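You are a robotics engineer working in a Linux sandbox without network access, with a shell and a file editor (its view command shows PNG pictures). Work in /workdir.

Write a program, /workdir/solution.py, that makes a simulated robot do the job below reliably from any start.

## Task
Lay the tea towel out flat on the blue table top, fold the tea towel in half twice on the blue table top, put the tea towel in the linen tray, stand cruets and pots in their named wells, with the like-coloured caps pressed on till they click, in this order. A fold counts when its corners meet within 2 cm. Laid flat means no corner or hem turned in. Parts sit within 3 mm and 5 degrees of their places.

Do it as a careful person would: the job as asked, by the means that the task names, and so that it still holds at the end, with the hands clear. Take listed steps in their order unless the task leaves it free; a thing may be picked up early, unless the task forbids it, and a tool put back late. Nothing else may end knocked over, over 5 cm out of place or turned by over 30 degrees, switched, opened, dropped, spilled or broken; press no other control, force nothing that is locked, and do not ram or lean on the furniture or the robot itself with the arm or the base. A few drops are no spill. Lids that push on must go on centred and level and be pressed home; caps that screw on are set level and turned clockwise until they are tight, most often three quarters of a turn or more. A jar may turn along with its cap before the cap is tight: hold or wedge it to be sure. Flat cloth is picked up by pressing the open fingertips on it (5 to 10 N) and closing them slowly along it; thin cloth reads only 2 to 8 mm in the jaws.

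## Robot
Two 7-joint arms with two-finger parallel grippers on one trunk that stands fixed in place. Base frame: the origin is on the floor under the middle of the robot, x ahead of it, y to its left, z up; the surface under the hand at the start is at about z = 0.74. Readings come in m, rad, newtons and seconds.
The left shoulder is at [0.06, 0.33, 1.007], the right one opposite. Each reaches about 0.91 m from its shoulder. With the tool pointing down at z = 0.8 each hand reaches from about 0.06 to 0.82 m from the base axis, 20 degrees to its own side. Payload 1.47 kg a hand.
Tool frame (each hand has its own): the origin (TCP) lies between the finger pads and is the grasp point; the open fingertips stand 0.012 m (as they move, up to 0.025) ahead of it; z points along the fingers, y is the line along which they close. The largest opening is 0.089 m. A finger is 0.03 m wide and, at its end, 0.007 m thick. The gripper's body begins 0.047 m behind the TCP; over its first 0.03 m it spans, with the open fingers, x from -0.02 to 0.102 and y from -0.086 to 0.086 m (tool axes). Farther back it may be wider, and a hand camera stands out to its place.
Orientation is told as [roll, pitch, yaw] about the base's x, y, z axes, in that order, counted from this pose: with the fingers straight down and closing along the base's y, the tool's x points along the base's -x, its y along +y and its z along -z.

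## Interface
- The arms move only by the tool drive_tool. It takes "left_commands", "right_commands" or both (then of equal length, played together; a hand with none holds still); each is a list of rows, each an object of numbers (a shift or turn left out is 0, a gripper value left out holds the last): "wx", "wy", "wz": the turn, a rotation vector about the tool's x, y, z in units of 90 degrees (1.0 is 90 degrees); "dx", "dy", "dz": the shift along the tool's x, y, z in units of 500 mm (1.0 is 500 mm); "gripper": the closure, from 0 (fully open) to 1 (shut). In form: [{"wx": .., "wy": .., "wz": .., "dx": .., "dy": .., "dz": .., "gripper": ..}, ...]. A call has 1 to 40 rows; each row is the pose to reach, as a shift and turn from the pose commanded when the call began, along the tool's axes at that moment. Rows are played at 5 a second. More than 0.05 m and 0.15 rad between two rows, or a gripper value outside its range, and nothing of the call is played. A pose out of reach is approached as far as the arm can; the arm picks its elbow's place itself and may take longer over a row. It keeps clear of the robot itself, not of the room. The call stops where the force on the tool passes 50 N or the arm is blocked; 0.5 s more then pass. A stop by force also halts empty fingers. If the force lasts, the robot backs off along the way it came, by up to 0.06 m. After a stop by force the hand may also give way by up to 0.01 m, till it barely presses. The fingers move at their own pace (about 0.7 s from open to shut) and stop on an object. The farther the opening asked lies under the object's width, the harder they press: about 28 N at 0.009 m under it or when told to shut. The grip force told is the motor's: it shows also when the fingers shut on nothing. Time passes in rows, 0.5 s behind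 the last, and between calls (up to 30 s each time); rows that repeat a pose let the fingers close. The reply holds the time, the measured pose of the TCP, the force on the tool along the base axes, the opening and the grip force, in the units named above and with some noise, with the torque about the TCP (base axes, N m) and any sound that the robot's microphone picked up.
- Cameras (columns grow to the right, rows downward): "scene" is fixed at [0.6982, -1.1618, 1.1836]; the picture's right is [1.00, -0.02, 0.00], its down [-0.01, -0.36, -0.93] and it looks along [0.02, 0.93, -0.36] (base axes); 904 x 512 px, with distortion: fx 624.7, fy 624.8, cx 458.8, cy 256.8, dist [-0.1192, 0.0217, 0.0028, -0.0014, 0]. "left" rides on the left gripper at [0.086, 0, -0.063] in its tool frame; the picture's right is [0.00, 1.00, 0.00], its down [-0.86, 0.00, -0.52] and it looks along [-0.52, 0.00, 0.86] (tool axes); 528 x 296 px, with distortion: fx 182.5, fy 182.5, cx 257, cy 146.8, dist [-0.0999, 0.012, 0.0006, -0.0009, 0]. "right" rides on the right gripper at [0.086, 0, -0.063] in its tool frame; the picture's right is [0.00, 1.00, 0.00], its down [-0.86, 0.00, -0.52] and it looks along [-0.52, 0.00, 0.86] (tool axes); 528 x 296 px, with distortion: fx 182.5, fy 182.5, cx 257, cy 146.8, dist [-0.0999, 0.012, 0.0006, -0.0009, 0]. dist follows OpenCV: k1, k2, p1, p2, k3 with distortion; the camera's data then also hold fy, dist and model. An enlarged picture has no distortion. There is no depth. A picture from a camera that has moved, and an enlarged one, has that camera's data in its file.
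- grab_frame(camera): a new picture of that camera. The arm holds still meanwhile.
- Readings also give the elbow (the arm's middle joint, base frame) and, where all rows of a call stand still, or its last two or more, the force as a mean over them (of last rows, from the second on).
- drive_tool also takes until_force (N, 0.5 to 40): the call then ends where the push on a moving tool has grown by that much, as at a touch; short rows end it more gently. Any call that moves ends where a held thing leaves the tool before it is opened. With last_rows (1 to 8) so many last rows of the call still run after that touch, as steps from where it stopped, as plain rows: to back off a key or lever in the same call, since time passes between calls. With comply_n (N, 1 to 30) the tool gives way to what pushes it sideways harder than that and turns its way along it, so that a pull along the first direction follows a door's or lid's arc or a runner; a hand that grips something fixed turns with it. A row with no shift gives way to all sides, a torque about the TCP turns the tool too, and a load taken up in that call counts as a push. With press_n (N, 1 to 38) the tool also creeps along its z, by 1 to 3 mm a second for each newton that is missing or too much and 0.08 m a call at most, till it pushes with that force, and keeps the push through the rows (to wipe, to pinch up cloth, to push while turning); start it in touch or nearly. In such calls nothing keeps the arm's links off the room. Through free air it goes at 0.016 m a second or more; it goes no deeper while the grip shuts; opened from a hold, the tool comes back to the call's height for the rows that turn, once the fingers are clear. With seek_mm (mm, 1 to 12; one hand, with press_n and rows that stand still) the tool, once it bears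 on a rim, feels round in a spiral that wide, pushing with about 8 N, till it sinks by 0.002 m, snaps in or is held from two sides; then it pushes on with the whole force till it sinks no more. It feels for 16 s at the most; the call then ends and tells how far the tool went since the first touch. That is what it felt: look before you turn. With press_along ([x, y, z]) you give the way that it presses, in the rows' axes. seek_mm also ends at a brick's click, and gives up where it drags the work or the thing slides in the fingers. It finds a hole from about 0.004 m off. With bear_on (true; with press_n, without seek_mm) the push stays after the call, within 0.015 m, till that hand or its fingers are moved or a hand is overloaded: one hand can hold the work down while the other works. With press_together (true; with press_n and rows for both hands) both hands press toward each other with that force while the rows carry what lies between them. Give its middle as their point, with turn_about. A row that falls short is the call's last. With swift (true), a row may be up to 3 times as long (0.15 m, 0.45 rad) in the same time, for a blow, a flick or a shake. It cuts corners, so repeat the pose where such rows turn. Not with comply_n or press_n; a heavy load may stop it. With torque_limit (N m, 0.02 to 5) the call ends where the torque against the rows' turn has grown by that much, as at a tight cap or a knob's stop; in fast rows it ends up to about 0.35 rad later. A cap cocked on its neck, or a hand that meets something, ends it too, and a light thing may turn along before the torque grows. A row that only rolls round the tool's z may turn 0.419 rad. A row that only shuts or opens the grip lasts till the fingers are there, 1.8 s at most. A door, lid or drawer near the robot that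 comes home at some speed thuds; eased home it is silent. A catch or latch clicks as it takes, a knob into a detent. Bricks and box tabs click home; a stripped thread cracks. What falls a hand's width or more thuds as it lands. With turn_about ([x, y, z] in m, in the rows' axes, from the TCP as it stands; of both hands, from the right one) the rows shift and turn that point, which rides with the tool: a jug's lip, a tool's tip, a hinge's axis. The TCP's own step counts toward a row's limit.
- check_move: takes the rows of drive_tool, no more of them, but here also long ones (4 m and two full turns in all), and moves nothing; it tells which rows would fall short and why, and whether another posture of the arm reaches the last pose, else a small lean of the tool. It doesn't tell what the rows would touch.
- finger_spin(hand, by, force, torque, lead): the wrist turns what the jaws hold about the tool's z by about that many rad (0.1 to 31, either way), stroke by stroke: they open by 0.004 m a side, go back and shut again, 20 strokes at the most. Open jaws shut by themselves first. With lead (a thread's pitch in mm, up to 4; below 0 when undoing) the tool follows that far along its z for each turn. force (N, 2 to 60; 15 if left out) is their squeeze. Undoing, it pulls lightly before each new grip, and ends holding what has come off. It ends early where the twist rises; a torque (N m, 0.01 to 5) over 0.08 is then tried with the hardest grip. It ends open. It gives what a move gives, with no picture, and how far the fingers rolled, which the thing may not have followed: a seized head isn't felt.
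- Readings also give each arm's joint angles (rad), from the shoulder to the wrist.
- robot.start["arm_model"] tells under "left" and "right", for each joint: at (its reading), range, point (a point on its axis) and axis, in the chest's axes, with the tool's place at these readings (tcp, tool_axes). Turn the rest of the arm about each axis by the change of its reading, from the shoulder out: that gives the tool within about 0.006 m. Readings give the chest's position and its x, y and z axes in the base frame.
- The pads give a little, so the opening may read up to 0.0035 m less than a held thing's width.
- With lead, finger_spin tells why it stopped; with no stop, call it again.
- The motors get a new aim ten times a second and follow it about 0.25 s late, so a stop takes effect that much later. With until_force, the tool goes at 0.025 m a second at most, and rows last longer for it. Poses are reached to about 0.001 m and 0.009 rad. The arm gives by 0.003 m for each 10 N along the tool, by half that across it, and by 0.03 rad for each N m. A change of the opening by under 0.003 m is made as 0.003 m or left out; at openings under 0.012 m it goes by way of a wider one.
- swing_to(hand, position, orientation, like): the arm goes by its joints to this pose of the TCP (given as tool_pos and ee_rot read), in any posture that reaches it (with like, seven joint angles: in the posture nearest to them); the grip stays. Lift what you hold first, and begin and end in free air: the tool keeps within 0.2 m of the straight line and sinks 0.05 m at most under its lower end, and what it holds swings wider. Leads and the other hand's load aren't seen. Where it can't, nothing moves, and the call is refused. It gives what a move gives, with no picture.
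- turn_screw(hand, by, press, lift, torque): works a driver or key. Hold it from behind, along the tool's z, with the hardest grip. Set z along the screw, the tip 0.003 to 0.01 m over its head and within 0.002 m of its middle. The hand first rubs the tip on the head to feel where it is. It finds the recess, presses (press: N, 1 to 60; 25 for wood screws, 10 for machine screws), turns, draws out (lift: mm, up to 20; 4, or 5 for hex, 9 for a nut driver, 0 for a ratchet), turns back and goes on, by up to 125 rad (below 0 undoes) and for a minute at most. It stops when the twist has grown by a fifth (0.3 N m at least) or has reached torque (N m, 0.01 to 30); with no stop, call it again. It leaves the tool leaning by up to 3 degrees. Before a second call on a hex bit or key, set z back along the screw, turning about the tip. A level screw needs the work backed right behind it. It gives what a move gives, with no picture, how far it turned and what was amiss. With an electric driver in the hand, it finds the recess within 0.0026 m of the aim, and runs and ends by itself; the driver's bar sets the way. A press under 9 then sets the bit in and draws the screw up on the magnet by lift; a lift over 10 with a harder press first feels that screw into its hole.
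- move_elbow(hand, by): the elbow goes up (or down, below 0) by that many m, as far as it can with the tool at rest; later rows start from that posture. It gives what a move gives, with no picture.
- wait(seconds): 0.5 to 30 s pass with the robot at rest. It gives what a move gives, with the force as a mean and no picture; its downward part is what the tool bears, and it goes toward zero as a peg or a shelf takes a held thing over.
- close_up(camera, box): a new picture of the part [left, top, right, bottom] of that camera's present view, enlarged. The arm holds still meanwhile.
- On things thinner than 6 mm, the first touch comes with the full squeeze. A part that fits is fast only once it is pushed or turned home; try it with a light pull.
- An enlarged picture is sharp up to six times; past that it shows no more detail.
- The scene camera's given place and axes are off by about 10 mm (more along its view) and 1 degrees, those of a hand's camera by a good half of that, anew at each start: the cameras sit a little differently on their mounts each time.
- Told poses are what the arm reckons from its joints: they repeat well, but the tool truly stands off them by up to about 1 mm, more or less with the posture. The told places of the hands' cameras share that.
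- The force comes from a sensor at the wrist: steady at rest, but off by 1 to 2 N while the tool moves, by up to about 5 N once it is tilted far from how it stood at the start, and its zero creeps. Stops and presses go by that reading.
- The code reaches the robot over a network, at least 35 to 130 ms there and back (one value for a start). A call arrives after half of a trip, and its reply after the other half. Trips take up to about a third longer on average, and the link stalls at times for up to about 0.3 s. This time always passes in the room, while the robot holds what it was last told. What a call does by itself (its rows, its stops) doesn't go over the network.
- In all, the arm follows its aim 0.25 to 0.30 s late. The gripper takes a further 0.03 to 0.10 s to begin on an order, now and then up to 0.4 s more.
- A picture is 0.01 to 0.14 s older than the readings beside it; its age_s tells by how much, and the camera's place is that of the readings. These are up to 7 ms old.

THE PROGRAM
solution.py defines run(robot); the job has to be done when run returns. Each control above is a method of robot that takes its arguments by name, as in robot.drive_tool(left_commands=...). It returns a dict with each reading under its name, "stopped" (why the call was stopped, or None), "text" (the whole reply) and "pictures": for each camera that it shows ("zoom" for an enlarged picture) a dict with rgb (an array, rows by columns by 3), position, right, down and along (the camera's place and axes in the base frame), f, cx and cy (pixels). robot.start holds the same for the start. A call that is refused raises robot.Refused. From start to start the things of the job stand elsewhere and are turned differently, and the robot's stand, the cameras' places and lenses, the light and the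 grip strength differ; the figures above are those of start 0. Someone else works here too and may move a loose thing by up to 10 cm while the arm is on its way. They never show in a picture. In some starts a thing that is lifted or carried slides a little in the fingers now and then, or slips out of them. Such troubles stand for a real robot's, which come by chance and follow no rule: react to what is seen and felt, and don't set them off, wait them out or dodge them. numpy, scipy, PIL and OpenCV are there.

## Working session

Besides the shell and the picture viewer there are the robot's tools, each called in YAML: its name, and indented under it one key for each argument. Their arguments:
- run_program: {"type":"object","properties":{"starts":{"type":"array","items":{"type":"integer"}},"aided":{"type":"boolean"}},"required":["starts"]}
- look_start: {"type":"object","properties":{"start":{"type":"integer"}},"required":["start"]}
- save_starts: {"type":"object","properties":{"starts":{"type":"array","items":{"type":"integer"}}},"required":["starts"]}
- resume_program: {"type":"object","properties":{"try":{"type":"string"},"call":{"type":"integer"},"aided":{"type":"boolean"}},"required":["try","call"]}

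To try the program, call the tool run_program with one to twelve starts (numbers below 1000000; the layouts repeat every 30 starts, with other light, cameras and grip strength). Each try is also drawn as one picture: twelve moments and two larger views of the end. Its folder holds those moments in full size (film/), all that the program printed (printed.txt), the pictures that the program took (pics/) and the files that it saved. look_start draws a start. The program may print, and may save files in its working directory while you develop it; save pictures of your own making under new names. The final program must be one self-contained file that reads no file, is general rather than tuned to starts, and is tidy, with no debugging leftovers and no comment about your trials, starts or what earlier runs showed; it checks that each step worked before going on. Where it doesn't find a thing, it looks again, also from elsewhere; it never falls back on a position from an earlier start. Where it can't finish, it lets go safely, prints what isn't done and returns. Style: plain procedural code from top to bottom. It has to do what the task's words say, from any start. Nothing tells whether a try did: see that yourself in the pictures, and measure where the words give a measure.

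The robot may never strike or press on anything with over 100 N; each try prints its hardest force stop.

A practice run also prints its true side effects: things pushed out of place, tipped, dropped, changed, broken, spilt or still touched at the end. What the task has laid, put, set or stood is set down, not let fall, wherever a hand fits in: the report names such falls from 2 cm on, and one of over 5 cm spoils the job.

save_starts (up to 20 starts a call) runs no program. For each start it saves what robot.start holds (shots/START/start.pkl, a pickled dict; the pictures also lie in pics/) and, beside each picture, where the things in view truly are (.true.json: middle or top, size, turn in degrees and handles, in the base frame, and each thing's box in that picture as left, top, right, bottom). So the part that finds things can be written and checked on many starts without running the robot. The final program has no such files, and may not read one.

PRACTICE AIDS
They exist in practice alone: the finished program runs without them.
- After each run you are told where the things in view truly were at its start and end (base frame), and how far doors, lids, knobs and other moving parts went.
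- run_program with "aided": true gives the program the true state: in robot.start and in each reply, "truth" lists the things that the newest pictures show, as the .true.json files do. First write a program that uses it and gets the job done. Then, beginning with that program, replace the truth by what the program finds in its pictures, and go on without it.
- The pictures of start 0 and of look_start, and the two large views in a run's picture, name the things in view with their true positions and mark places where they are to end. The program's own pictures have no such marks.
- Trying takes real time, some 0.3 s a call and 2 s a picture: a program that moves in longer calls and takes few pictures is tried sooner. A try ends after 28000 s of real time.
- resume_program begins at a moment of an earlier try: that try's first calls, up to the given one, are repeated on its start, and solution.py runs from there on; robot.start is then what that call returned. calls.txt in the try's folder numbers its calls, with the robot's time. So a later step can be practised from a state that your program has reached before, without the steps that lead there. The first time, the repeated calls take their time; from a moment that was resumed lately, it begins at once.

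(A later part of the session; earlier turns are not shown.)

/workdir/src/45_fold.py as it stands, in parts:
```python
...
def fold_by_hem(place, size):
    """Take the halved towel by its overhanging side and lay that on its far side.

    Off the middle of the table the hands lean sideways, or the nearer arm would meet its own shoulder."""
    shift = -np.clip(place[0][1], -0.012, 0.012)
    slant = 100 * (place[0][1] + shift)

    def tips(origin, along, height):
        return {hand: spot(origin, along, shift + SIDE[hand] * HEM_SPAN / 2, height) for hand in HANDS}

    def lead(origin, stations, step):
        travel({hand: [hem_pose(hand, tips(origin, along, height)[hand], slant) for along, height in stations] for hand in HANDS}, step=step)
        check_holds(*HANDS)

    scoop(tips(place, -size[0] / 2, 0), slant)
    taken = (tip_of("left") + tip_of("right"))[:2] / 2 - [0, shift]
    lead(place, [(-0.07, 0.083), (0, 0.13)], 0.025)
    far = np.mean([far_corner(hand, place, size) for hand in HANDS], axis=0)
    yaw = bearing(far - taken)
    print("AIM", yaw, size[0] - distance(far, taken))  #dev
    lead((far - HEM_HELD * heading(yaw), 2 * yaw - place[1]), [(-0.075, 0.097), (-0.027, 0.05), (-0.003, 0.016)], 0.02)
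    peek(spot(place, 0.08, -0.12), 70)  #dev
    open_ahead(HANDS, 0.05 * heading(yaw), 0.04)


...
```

View /workdir/v.png

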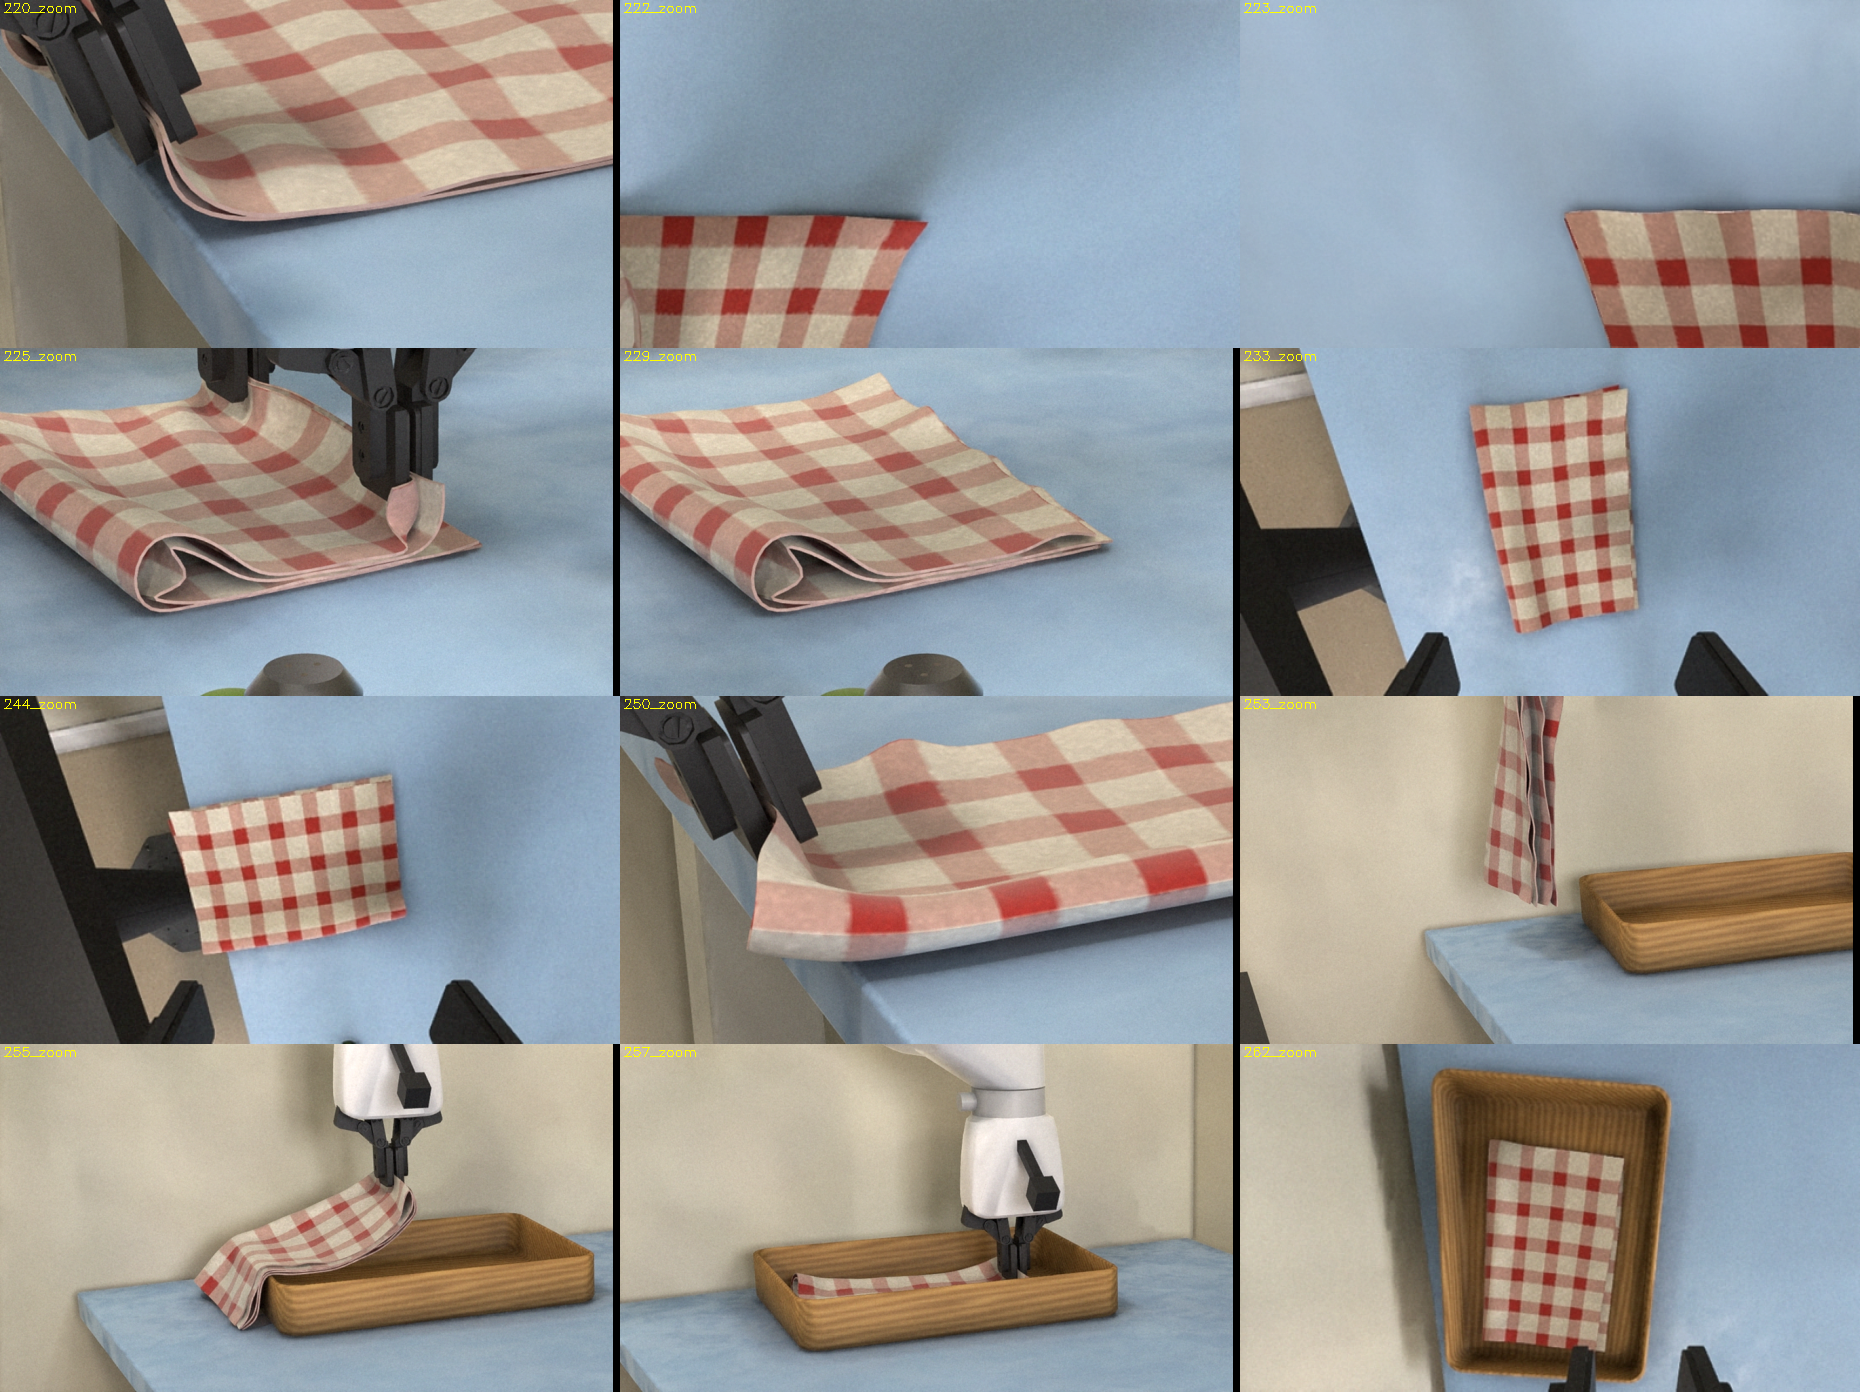

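```bash
cd /workdir && sed -i 's/\[(-0.075, 0.097), (-0.027, 0.05), (-0.003, 0.016)\]/[(-0.075, 0.097), (-0.027, 0.052), (-0.003, 0.02)]/' src/45_fold.py && cat src/50_items.py
```

```text
# ---------------------------------------------------------------- cruets, pots and caps: planning

CAP_SEAT = 0.09
CRUET_OF = {"green cap": "oil cruet", "purple cap": "vinegar cruet"}


def hand_points(gap):
    """Points on the fingers, the gripper's body and its camera, in the tool's axes."""
    fingers = [(x, side * (gap / 2 + out), z) for z, thick in ((0.025, 0.007), (0.005, 0.012), (-0.015, 0.02), (-0.035, 0.035))
               for out in (0, thick) for x in (-0.015, 0, 0.015) for side in (-1, 1)]
    body = [(x, y, z) for x, z in ((-0.02, -0.047), (0.02, -0.047), (-0.038, -0.08), (-0.045, -0.13))
            for y in np.linspace(-0.075, 0.075, 7)]
    camera = [(x, y, -0.047) for x in (0.05, 0.075, 0.102) for y in (-0.025, 0, 0.025)]
    return np.array(fingers + body + camera)


def room_for(points, skipped):
    """How far points stay from the stand, the tray, a heaped towel and the small things that are not skipped."""
    heights = points[:, 2] - TABLE_Z
    gaps = [np.maximum(clear_of(points, state[kind], size), heights - height)
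            for kind, size, height in (("stand", STAND_SIZE, STAND_HEIGHT - 0.006), ("tray", TRAY_SIZE, TRAY_HEIGHT))]
    if len(state["heap"]):
        gaps.append(np.maximum(np.linalg.norm(points[:, None, :2] - state["heap"], axis=-1).min(axis=1), heights - 0.03) + 0.003)
    for name, place in state["things"].items():
        shape, apart = SHAPE[name], np.linalg.norm(points[:, :2] - place, axis=1)
        if name not in skipped:
            gaps += [np.maximum(apart - shape["radius"], heights - shape["shoulder"] - 0.01),
                     np.maximum(apart - CAP["radius"], heights - shape["height"] - 0.009)]
    return float(np.min(gaps))


def grasp_pose(name, foot, azimuth, tilt):
    """The pose in which the hand holds a thing whose foot is at this point."""
    axes, angle = attitude(azimuth, tilt), math.radians(tilt)
    height = SHAPE[name]["grip"] + 0.01 * math.cos(angle) + 0.015 * math.sin(angle)
    return foot + [0, 0, height] - (FINGERTIP - 0.01) * axes[:, 2], axes


def foot_of(name):
    return above(state["things"][name], floor_at(state["things"][name]))


def open_gap(name):
    return 2 * SHAPE[name]["radius"] + 0.016


def plan_move(name, goal):
    """The lean with which to move a thing, and the azimuths at which to take it and to set it down."""
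    points = hand_points(open_gap(name))

    def best_side(foot, tilt):
        options = [(-1.0, 0)]
        for azimuth in range(-120, 121, 15):
            pose = grasp_pose(name, foot, azimuth, tilt)
            if not (too_far("right", raised(pose, max(0.04, TABLE_Z + 0.15 - pose[0][2])), 0.625) or too_near("right", pose)):
                room = min(room_for(pose[0] + points @ pose[1].T, [name]), 0.01)
                options.append((room - 1e-5 * abs(azimuth - outward("right", foot)), azimuth))
        return max(options)

    plans = [(tilt, best_side(foot_of(name), tilt), best_side(goal, tilt)) for tilt in range(0, 51, 5)]
    tilt, taking, setting = max(plans, key=lambda plan: min(plan[1][0], plan[2][0]) - 5e-5 * plan[0])
    print("PLAN", name, tilt, np.round(taking[0] * 1000), taking[1], np.round(setting[0] * 1000), setting[1])  #dev
    if min(taking[0], setting[0]) < -0.006:
        raise Trouble(f"there is no room to move the {name}")
    return tilt, taking[1], setting[1]


def carrying_way(name, start, end, radius):
    """Poses that take a held thing from over one pose to over another, no higher than what lies between asks."""
    foot = ring(state["things"][name], radius + 0.004, floor_at(state["things"][name]))
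    points = np.vstack([hand_points(2 * SHAPE[name]["radius"]), (foot - start[0]) @ start[1]])
    for lift in np.arange(0.02, 0.15, 0.01):
        way = [raised(pose, max(start[0][2] + lift, end[0][2] + 0.035) - pose[0][2]) for pose in (start, end)]
        poses = [between(*way, share) for share in np.linspace(0, 1, 30)]
        if room_for(np.vstack([position + points @ axes.T for position, axes in poses]), [name]) > 0.014:
            break
    return way


def clear_spot(name, reach):
    """The place, this far from the shoulder, at which the leaning hand has most room."""
    places = table_points(0.02, 0.08)
    places = places[(np.abs(np.linalg.norm(places - SHOULDER["right"][:2], axis=1) - reach) < 0.02) & (places[:, 1] < 0.05)]
    return max(places, key=lambda place: room_for(np.array([above(place + along * heading(outward("right", place)), 0)
                                                            for along in np.arange(-0.15, 0.16, 0.05)]), [name]))


# ---------------------------------------------------------------- cruets, pots and caps: handling

def holds(name):
    return abs(gap_of("right") - 2 * SHAPE[name]["radius"] + 0.001) < 0.005


def height_over(pose):
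    return pose_of("right")[0][2] - pose[0][2]


def relocate(name):
    """Search the table, and then the stand, for a thing that is no longer where it was."""
    try:
        return search("right", name, lambda views: find_thing(views, name, least=0.45), [snapshot("right")])
    except Trouble:
        fly({"right": view_pose("right", state["stand"][0] - [0.1, 0], 0.3)})
        return search("right", name, lambda views: find_thing(views, name, floor=STAND_HEIGHT), [snapshot("right")])


def examine(name):
    """Look at a thing from overhead, searching for it if need be; gives the way its top end points."""
    for _ in range(3):
        place = state["things"][name]
        fly({"right": view_pose("right", place, 0.27)}, gap=FULL_GAP)
        picture = enlargement("right", ring(place, 0.13))
        DEV.setdefault("shots", []).append(dict(picture, tag="exam " + name, truth=DEV.get("truth"), state={k: state[k] for k in ("mount", "blue", "table", "tray", "stand", "wells")}, things=dict(state["things"])))  #dev
        rough = find_thing([picture], name, place, 0.06, 0.4, floor_at(place))
        found = None if rough is None else fit_resting(picture, name, rough)
        print("EXAM", name, found, DEV.get("score"), DEV.get("rest"), found and miss(name, found[0]))  #dev
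        if found:
            state["things"][name] = found[0]
            return found[1]
        state["things"][name] = relocate(name)
    raise Trouble(f"the {name} is not to be seen")


def grasp(name, pose, clearance):
    """Sink round a thing from this far above the pose that holds it, and close the jaws."""
    travel({"right": [raised(pose, clearance)]}, gap=open_gap(name))
    if travel({"right": [pose]}, step=0.005, until_force=5):
        raise Trouble(f"the fingers met something on their way round the {name}")
    play({"right": [(pose, 2 * SHAPE[name]["radius"] + 0.004)] * 2})
    set_gap(["right"], 2 * SHAPE[name]["radius"] - 0.01)
    if not holds(name):
        raise Trouble(f"the {name} is not in the fingers")
    state["taken"] = pose


def bring(name, end, radius):
    """Carry the held thing, which is this wide round its middle, to just over the pose that sets it down."""
    way = carrying_way(name, pose_of("right"), end, radius)
    for poses, step in ((way[:1], 0.012), (way[1:] + [raised(end, 0.034)], 0.035)):
        travel({"right": poses}, step=step)
        if not holds(name):
            raise Slipped(f"the {name} has slipped out of the fingers")


def fetch(name, goal):
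    """Pick up a standing thing and bring it over its goal; gives the pose that sets it down there."""
    tilt, taking, setting = plan_move(name, goal)
    fly({"right": raised(grasp_pose(name, foot_of(name), taking, tilt), 0.08)}, gap=open_gap(name))
    place = measure(close_view("right", name), name)
    print("SEEN", name, None if place is None else miss(name, place))  #dev
    if place is None or distance(place, state["things"][name]) > 0.01:
        raise Trouble(f"the {name} has moved")
    state["things"][name] = place
    grasp(name, grasp_pose(name, foot_of(name), taking, tilt), SHAPE[name]["height"] - SHAPE[name]["grip"] + 0.01)
    end = grasp_pose(name, goal, setting, tilt)
    bring(name, end, SHAPE[name]["radius"])
    return end


def lower_till_touch(pose):
    """Sink gently to a little under a pose; true if the hand met something."""
    return travel({"right": [raised(pose, height_over(pose)), raised(pose, -0.006)]}, step=0.0022, until_force=4)


def press_down(force, rows, **options):
    """Push straight down with a force; true if a click was heard."""
    pose = pose_of("right")
    heard = str(play({"right": [(pose, None)] * rows}, press_n=force, press_along=(-pose[1][2]).tolist(), **options).get("heard"))
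    print("PRESS", force, options, heard, (pose_of("right")[0] - pose[0]) * 1000)  #dev
    return "snap" in heard or "click" in heard


def release(name, place):
    play({"right": [(raised(pose_of("right"), 0.001), open_gap(name) - 0.006)] * 4})
    state["things"][name], state["taken"] = place[:2], None
    travel({"right": [raised(pose_of("right"), SHAPE[name]["height"] - SHAPE[name]["grip"] + 0.015)]}, step=0.03)


def move_on_table(name, place):
    lower_till_touch(fetch(name, above(place, 0)))
    release(name, place)


def take_back(name):
    """Set a thing that is still in the fingers down where it was taken, and lift the hand clear."""
    start, state["taken"] = state["taken"], None
    if start and gap_of("right") > 2 * SHAPE[name]["radius"] - 0.009:
        travel({"right": carrying_way(name, start, pose_of("right"), SHAPE[name]["radius"])[::-1]}, step=0.025)
        lower_till_touch(start)
    set_gap(["right"], open_gap(name))
    rest("right")


def toppled_grip(name, place, top, axes):
    """The pose with these axes that holds the body of a thing that lies, or stands either way up, at this place."""
    shape = SHAPE[name]
    point = above(place, floor_at(place) + (shape["height"] / 2 if top[2] else shape["radius"])) - 0.008 * (shape is CRUET) * top
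    return point - (FINGERTIP + 0.0125 - shape["radius"]) * axes[:, 2], axes


def shift_toppled(name, top, goal):
    """Take a thing that is not upright to another place as it is, and turn its top end outward as far as the wrist allows."""
    place, straight = state["things"][name], outward("right", goal)
    azimuth = straight if top[2] else bearing(top)
    if abs(wrap(azimuth - straight)) > (90 if SHAPE[name] is CAP else 125):
        azimuth, straight = wrap(azimuth + 180), straight - 110 * (SHAPE[name] is not CAP)
    start = toppled_grip(name, place, top, tip_pose("right", above(place, SAFE_HEIGHT), azimuth)[1])
    start = raised(start, max(0.0, TABLE_Z + 0.002 - (start[0] + hand_points(open_gap(name)) @ start[1].T)[:, 2].min()))
    turn = about_z(straight - azimuth)
    end = above(goal, 0) + turn @ (start[0] - foot_of(name)), turn @ start[1]
    fly({"right": raised(start, 0.06)}, gap=open_gap(name))
    grasp(name, start, 0.04)
    bring(name, end, SHAPE[name]["height"] / 2)
    lower_till_touch(end)
    release(name, goal)


def tip_over(name, top):
    """Give a thing a quarter turn that raises the end which points outward and turns its foot outward."""
    place = state["things"][name]
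    azimuth = outward("right", place) + (0 if top[2] else wrap(bearing(top) - outward("right", place), 180))
    goal = place + 0.06 * heading(azimuth)
    start = toppled_grip(name, place, top, attitude(azimuth, -28))
    end = toppled_grip(name, goal, np.append(heading(azimuth), 0) if top[2] else UP, attitude(azimuth, 59))
    fly({"right": raised(start, 0.06)}, gap=open_gap(name))
    grasp(name, start, 0.04)
    bring(name, end, SHAPE[name]["radius"])
    lower_till_touch(end)
    release(name, goal)
    travel({"right": [tip_pose("right", above(place, 0.17), azimuth)]})
    rest("right")


def set_upright(name, top):
    """Take the next step toward standing a toppled thing up again."""
    place, spot_with_room = state["things"][name], clear_spot(name, 0.52)
    askew = not top[2] and abs(wrap(bearing(top) - outward("right", place), 180 if SHAPE[name] is CAP else 360)) > 25
    if askew or distance(place, spot_with_room) > 0.035:
        shift_toppled(name, top, spot_with_room)
    else:
        tip_over(name, top)


def persist(name, step):
    """Look at a thing and do a step with it, again and again till the step tells that it has worked."""
    for _ in range(16):
        top = examine(name)
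        try:
            if step(name, top):
                return
        except Trouble as trouble:
            print(f"Trying again: {trouble}.")
            report("retry"); peek(state["things"][name], 130)  #dev
            take_back(name)
    raise Trouble(f"the {name} could not be put in its place")


# ---------------------------------------------------------------- filling the stand

def seat(name):
    """Where the foot of a thing belongs."""
    return spot(state["stand"], *state["wells"][CRUET_OF.get(name, name)], WELL_FLOOR + CAP_SEAT * (name in CRUET_OF))


def locate_stand():
    """Measure the stand from above and read which well is which."""
    for _ in range(4):
        centre = state["stand"][0]
        fly({"right": view_pose("right", centre, 0.28)}, gap=FULL_GAP)
        picture = enlargement("right", ring(centre, 0.125, STAND_HEIGHT))
        DEV.setdefault("shots", []).append(dict(picture, tag="stand", truth=DEV.get("truth"), mount=state["mount"], blue=state["blue"]))  #dev
        rough = state["stand"] if state["wells"] else find_stand([picture])
        if rough is not None:
            if not state["wells"]:
                rough, state["wells"] = read_labels(picture, fit_stand(picture, rough)[0])
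            place, sharpness = fit_stand(picture, rough)
            print("STAND", miss("wooden cruet stand", place[0]), round(sharpness, 2), round(place[1], 1))  #dev
            if sharpness > 0.25:
                state["stand"] = place
                state["things"].update({name: seat(name)[:2] for name in state["done"] if name in SHAPE})
                return
        state["wells"] = None
        state["stand"] = search("right", "cruet stand", find_stand, [snapshot("right")])
    raise Trouble("the cruet stand could not be measured")


def work_in(name, end):
    """Lower a held thing into its seat, letting the hand give way to the rim; true if it sinks all the way."""
    if not lower_till_touch(end):
        raise Trouble(f"the seat of the {name} is not where it was")
    print("TOUCH", name, round(height_over(end) * 1000, 1))  #dev
    for options in ({"comply_n": 1}, {"comply_n": 1}, {"seek_mm": 6}):
        if height_over(end) > 0.005:
            press_down(8, 8, **options)
    return height_over(end) <= 0.005


def press_top(name, force):
    """Press on a thing in its seat with the shut fingertips; true if its top is then as low as it should be."""
    top = seat(name) + SHAPE[name]["height"] * UP
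    position, axes = tip_pose("right", top, outward("right", top), level=True)
    pose = position + 0.015 * axes[:, 0] * (axes[2, 0] > 0.04), axes
    fly({"right": raised(pose, 0.03)}, gap=0.0)
    touched = lower_till_touch(pose)
    print("TOP", name, touched, round(height_over(pose) * 1000, 1))  #dev
    clicked = touched and height_over(pose) < 0.012 and press_down(force, 8)
    low = touched and height_over(pose) < 0.003 - 0.0003 * force
    print("TOP", name, clicked, round(height_over(pose) * 1000, 1))  #dev
    travel({"right": [raised(pose, 0.04)]}, step=0.02)
    return clicked or low


def stand_in_well(name, goal):
    if distance(state["things"][name], goal) < 0.006 and press_top(name, 4):
        return True
    sunk = work_in(name, fetch(name, goal))
    release(name, goal)
    if DEV.get("top"): print("CHECK", press_top(name, 4))  #dev
    return sunk or press_top(name, 4)


def put_cap_on(name, goal):
    origin = state["things"][name]
    on_neck = work_in(name, fetch(name, goal))
    clicked = press_down(21, 7)
    if not (on_neck or clicked):
        raise Trouble(f"the {name} does not go on")
    release(name, goal)
    if DEV.get("top"): print("CHECK", press_top(name, 26))  #dev
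    if not (clicked or press_top(name, 26) or press_top(name, 34)):
        state["things"][name] = origin
        raise Trouble(f"the {name} has not clicked home")
    return True


def put_in_place(name, top):
    """Take a thing to its seat, or a step toward that: upright first, and farther out where the hand has to lean far."""
    if top[2] < 1:
        return set_upright(name, top)
    locate_stand()
    goal, reach = seat(name), distance(state["things"][name], SHOULDER["right"])
    if reach < 0.6 and plan_move(name, goal)[0] > 5 + 40 * reach:
        return move_on_table(name, clear_spot(name, 0.66))
    return put_cap_on(name, goal) if name in CRUET_OF else stand_in_well(name, goal)


def fill_stand():
    """Stand the pots and cruets in their wells, the farther one of each pair first, and cap the cruets."""
    rest("left")
    locate_stand()
    for pair in (("salt pot", "pepper pot"), ("oil cruet", "vinegar cruet"), CRUET_OF):
        for name in sorted(pair, key=lambda name: -distance(seat(name), SHOULDER["right"])):
            persist(name, put_in_place)
            state["done"].append(name)
            report(name)  #dev


# ---------------------------------------------------------------- making room for the towel

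def plan_bay():
    """The place, between tray and stand, in which the towel is to be spread."""
    others = [rectangle(state[kind][0], size, state[kind][1]) for kind, size in (("tray", TRAY_SIZE), ("stand", STAND_SIZE))]

    def merit(place):
        outline = rectangle(place[0] + TOWEL_LENGTH / 2 * heading(place[1]), (TOWEL_LENGTH, TOWEL_WIDTH), place[1])
        room = [separation(outline, other) for other in others]
        reach = max(distance(outline[3], SHOULDER["left"]), distance(outline[2], SHOULDER["right"]))
        return min(*room, 0.04) + 0.1 * min(*room, 0.08) - 0.001 * abs(place[1]) - 0.02 * abs(place[0][1]) - max(0.0, reach - 0.88)

    front = max(state["table"][0][0] + 0.025, 0.31)
    state["bay"] = max(((np.array([front + TOWEL_WIDTH / 2 * abs(heading(yaw)[1]), y]), yaw)
                        for yaw in range(-16, 17, 4) for y in np.arange(-0.2, 0.2, 0.01)), key=merit)


def out_of_the_way(name, places):
    """By how much a thing standing at these places would be out of the way of the work on the towel."""
    margin = {0.02: 0.06, 0.06: 0.085, 0.102: 0.16}[SHAPE[name]["height"]]
    room = clear_of(places, (bay(0.2, 0)[:2], state["bay"][1]), (0.7, TOWEL_WIDTH))
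    return np.minimum(room, np.linalg.norm(places[:, None] - state["heap"], axis=-1).min(axis=1) + 0.02) - margin


def park(name, top):
    """Move a thing that is in the towel's way over to the right."""
    here = state["things"][name]
    if out_of_the_way(name, here[None])[0] > -0.01:
        return True
    places = table_points(0.01, 0.04 if top[2] else 0.07)
    reach = np.linalg.norm(places - SHOULDER["right"][:2], axis=1)
    places = places[(reach > 0.3) & (reach < 0.72) & (places[:, 1] < bay(0.2, 0)[1])]
    apart = np.min([np.linalg.norm(places - place, axis=1) - 0.07 for other, place in state["things"].items() if other != name]
                   + [clear_of(places, state["stand"], STAND_SIZE) - 0.055], axis=0) - 0.03 * (not top[2])
    merit = 2 * np.minimum(apart, 0) + np.minimum(out_of_the_way(name, places), 0) + 0.1 * np.minimum(apart, 0.03)
    goal = places[np.argmax(merit - 0.02 * np.linalg.norm(places - here, axis=1))]
    if top[2] < 1:
        shift_toppled(name, top, goal)
    else:
        move_on_table(name, goal)
    return True


def make_room():
    for name in sorted(SHAPE, key=lambda name: (-SHAPE[name]["height"], state["things"][name][1])):
        if out_of_the_way(name, state["things"][name][None])[0] < -0.01:
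            persist(name, park)
```

```bash
cd /workdir && cat src/20_see.py src/35_survey.py
```

```text
# ---------------------------------------------------------------- seeing

def camera_of(picture, mount=None):
    """The place and axes of a picture's camera, corrected by how it sits on its mount."""
    mount = state["mount"][picture["hand"]] if mount is None else mount
    axes = np.stack([picture["right"], picture["down"], picture["along"]], axis=1)
    return picture["position"] + axes @ mount[:3], axes @ Rotation.from_rotvec(mount[3:]).as_matrix()


def project(picture, points):
    origin, axes = camera_of(picture)
    local = (points - origin) @ axes
    depth = np.maximum(local[..., 2], 1e-3)
    x, y = local[..., 0] / depth, local[..., 1] / depth
    if "dist" in picture:
        k1, k2, p1, p2 = picture["dist"][:4]
        r2 = np.minimum(x * x + y * y, 5.0)
        radial = 1 + k1 * r2 + k2 * r2 * r2
        x, y = (x * radial + 2 * p1 * x * y + p2 * (r2 + 2 * x * x),
                y * radial + p1 * (r2 + 2 * y * y) + 2 * p2 * x * y)
    return np.stack([picture["f"] * x + picture["cx"], picture.get("fy", picture["f"]) * y + picture["cy"]], axis=-1)


def snapshot(hand):
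    return dict(state["robot"].grab_frame(camera=hand)["pictures"][hand], hand=hand, gap=gap_of(hand))


def enlargement(hand, points):
    """A picture of just the part of the hand camera's view that holds these points."""
    position, axes = pose_of(hand)
    pitch = math.radians(CAMERA_PITCH)
    lens = dict(state["lens"][hand], hand=hand, position=position + axes @ CAMERA_IN_TOOL, right=axes[:, 1],
                down=axes @ [-math.cos(pitch), 0, -math.sin(pitch)], along=axes @ [-math.sin(pitch), 0, math.cos(pitch)])
    pixels = project(lens, np.asarray(points))
    size = np.array(lens["rgb"].shape[1::-1])
    low = np.clip(pixels.min(axis=0), 0, size - 40)
    high = np.clip(pixels.max(axis=0), low + 40, size)
    box = [int(value) for value in (*low, *high)]
    return dict(state["robot"].close_up(camera=hand, box=box)["pictures"]["zoom"], hand=hand, gap=gap_of(hand))


def ring(centre, radius, height=0.0):
    return np.array([above(centre[:2] + radius * way, height) for way in CIRCLE])


def view_pose(hand, point, height, azimuth=None):
    """A pose from which the camera sees the point from this height, from as nearly overhead as the arm can."""
    radial = outward(hand, point)
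    azimuth = radial if azimuth is None else azimuth
    for back in sorted(np.arange(-0.2, 0.45, 0.01), key=abs):
        axes = lean(math.degrees(math.atan2(back, height)), radial) @ attitude(azimuth, CAMERA_PITCH - 13)
        pose = (above(np.asarray(point)[:2] - back * heading(radial), height) - axes @ CAMERA_IN_TOOL, axes)
        if not too_far(hand, pose) and not too_near(hand, pose):
            return pose
    raise Trouble("no view of that place is in reach")


def log_colours(rgb):
    """Redness, blueness and lightness, on scales on which the light's colour is a mere offset."""
    logs = np.log(cv2.GaussianBlur(rgb.astype(np.float32), (0, 0), 0.8) + 4)
    return np.stack([logs[..., 0] - logs[..., 1], logs[..., 2] - logs[..., 1], logs.mean(axis=2)], axis=-1)


def table_colour(picture):
    """The colour of the blue top, which is the bluest large thing in a wide view."""
    colours = log_colours(picture["rgb"]).reshape(-1, 3)
    colours = colours[colours[:, 2] > np.median(colours[:, 2]) - 0.3]
    blueness = colours[:, 1] - colours[:, 0]
    return np.median(colours[blueness > np.percentile(blueness, 90) - 0.12], axis=0)


def tints(picture):
    return log_colours(picture["rgb"]) - state["blue"][picture["hand"]]


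def sample(picture, image, points):
    """An image's values at points in space, and which of them are in view and not behind the fingers."""
    pixels = project(picture, points).astype(np.float32)
    seen = np.all((pixels >= 1) & (pixels <= np.array(image.shape[1::-1]) - 2), axis=-1)
    sideways, down = np.moveaxis((pixels - [picture["cx"], picture["cy"]]) / picture["f"], -1, 0)
    seen &= (down < 0.21) | ((down < 0.65) & (np.abs(sideways) < 4 * picture["gap"] - 0.02))
    flat = np.resize(pixels, (pixels[..., 0].size // 1000 + 1, 1000, 2))
    values = cv2.remap(image, flat, None, cv2.INTER_LINEAR).reshape(-1, *image.shape[2:])
    return values[:seen.size].reshape(*seen.shape, *image.shape[2:]), seen


def flatten(picture, image, centre, radius, cell, height=0.0):
    """Resample an image on a level square grid; gives the values, where they are in view, and the grid's points."""
    steps = np.arange(radius, -radius, -cell)
    grid = np.stack(np.meshgrid(centre[0] + steps, centre[1] + steps, [TABLE_Z + height], indexing="ij"), axis=-1)[:, :, 0]
    return (*sample(picture, image, grid), grid[..., :2])


def disc(radius):
    return cv2.getStructuringElement(cv2.MORPH_ELLIPSE, (2 * radius + 1, 2 * radius + 1))


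def tidy(mask, radius):
    """The mask without specks, threads and pinholes."""
    mask = cv2.morphologyEx(mask.astype(np.uint8), cv2.MORPH_CLOSE, disc(1))
    return cv2.morphologyEx(mask, cv2.MORPH_OPEN, disc(radius)) > 0


# ---------------------------------------------------------------- getting to know the table

def search(hand, what, find, pictures=()):
    """Look from one place after another till `find` makes the thing out in the pictures."""
    found = find(pictures) if pictures else None
    for ahead, aside, height, azimuth in ((0.6, 0.33, 0.5, 0), (0.5, 0.42, 0.36, 70), (0.5, 0.15, 0.36, -70), (0.72, 0.3, 0.36, 0)):
        if found is not None:
            return found
        fly({hand: view_pose(hand, (ahead, min(aside * SIDE[hand], 0.24)), height, azimuth)})
        found = find([snapshot(hand)])
    if found is None:
        raise Trouble(f"the {what} is not to be seen")
    return found


def close_view(hand, name):
    shape, place = SHAPE[name], state["things"][name]
    return enlargement(hand, np.vstack([ring(place, shape["radius"] + 0.025, floor_at(place) + height) for height in (0, shape["height"])]))


def measure(picture, name):
    """The exact place of a thing that stands about where it was last seen, or None."""
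    floor = floor_at(state["things"][name])
    rough = find_thing([picture], name, state["things"][name], 0.025, floor=floor)
    return None if rough is None else fit_upright(picture, name, rough, floor)


def sightings(hand, names):
    """The direction, in the camera's axes, to the top of each of these things that the hand can see."""
    for name in names:
        picture = close_view(hand, name)
        place = measure(picture, name)
        DEV.setdefault("shots", []).append(dict(picture, tag="cal " + name, truth=DEV.get("truth")))  #dev
        if place is not None:
            origin, axes = camera_of(picture)
            yield name, picture, unit((above(place, SHAPE[name]["height"]) - origin) @ axes)


def fit_mounts(seen):
    """Work out how the cameras sit on their mounts, so that all sightings agree on where the things stand."""
    names = list(state["things"])
    start = np.concatenate([np.zeros(12)] + [state["things"][name] for name in names])
    leeway = ([0.008] * 3 + [0.015] * 3) * 2 + [0.05] * 2 * len(names)

    def unpack(values):
        return dict(zip(HANDS, values[:12].reshape(2, 6))), dict(zip(names, values[12:].reshape(-1, 2)))

    def misses(values):
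        mounts, places = unpack(values)
        found = [(values - start) / leeway]
        for name, picture, direction in seen:
            origin, axes = camera_of(picture, mounts[picture["hand"]])
            found.append((unit((above(places[name], SHAPE[name]["height"]) - origin) @ axes) - direction) / 0.0015)
        return np.concatenate(found)

    values = start
    for loss in ("soft_l1", "cauchy"):
        values = least_squares(misses, values, loss=loss, x_scale=0.01).x
    print("CAL", len(seen), np.round(np.linalg.norm(misses(values)[len(start):].reshape(-1, 3), axis=1) * 1.5).astype(int).tolist(), np.round(values[:12] * 1000))  #dev
    state["mount"], state["things"] = unpack(values)


def calibrate():
    """Look at the small things from several sides with each hand, and correct the cameras by that."""
    seen = []
    for hand, count, middle in (("right", 6, (0.45, -0.33)), ("left", 3, (0.45, 0.0))):
        names = sorted(SHAPE, key=lambda name: distance(state["things"][name], middle))[:count]
        centre = np.mean([state["things"][name] for name in names[:count - 1]], axis=0)
        for azimuth, height in ((70, 0.28), (-20, 0.42), (-100, 0.28)):
            fly({hand: view_pose(hand, centre, height, azimuth)})
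            seen += sightings(hand, names)
        rest(hand)
    fit_mounts(seen)


def locate_tray(pictures=()):
    centre = search("left", "linen tray", find_tray, pictures)[0]
    fly({"left": view_pose("left", (centre[0] - 0.02, min(centre[1], state["table"][1][1] - 0.27)), 0.45, 0)})
    state["tray"] = search("left", "linen tray", find_tray, [snapshot("left")])


def survey():
    """Find the table, the tray, the stand and the small things."""
    pictures = {hand: [] for hand in HANDS}
    for ahead, height in ((0.62, 0.55), (0.56, 0.32)):
        fly({hand: view_pose(hand, (ahead, aside), height, 0) for hand, aside in (("left", 0.24), ("right", -0.33))})
        for hand in HANDS:
            pictures[hand].append(snapshot(hand))
    state["lens"] = {hand: pictures[hand][0] for hand in HANDS}
    state["blue"] = {hand: table_colour(pictures[hand][0]) for hand in HANDS}
    state["table"] = find_table(pictures["right"])
    state["tray"] = search("left", "linen tray", find_tray, pictures["left"])
    state["stand"] = search("right", "cruet stand", find_stand, pictures["right"])
    for name in SHAPE:
        state["things"][name] = search("right", name, lambda views: find_thing(views, name), pictures["right"])
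    calibrate()
    state["table"] = find_table(pictures["right"])
    state["stand"] = find_stand(pictures["right"]) or state["stand"]
    locate_tray(pictures["left"])
```

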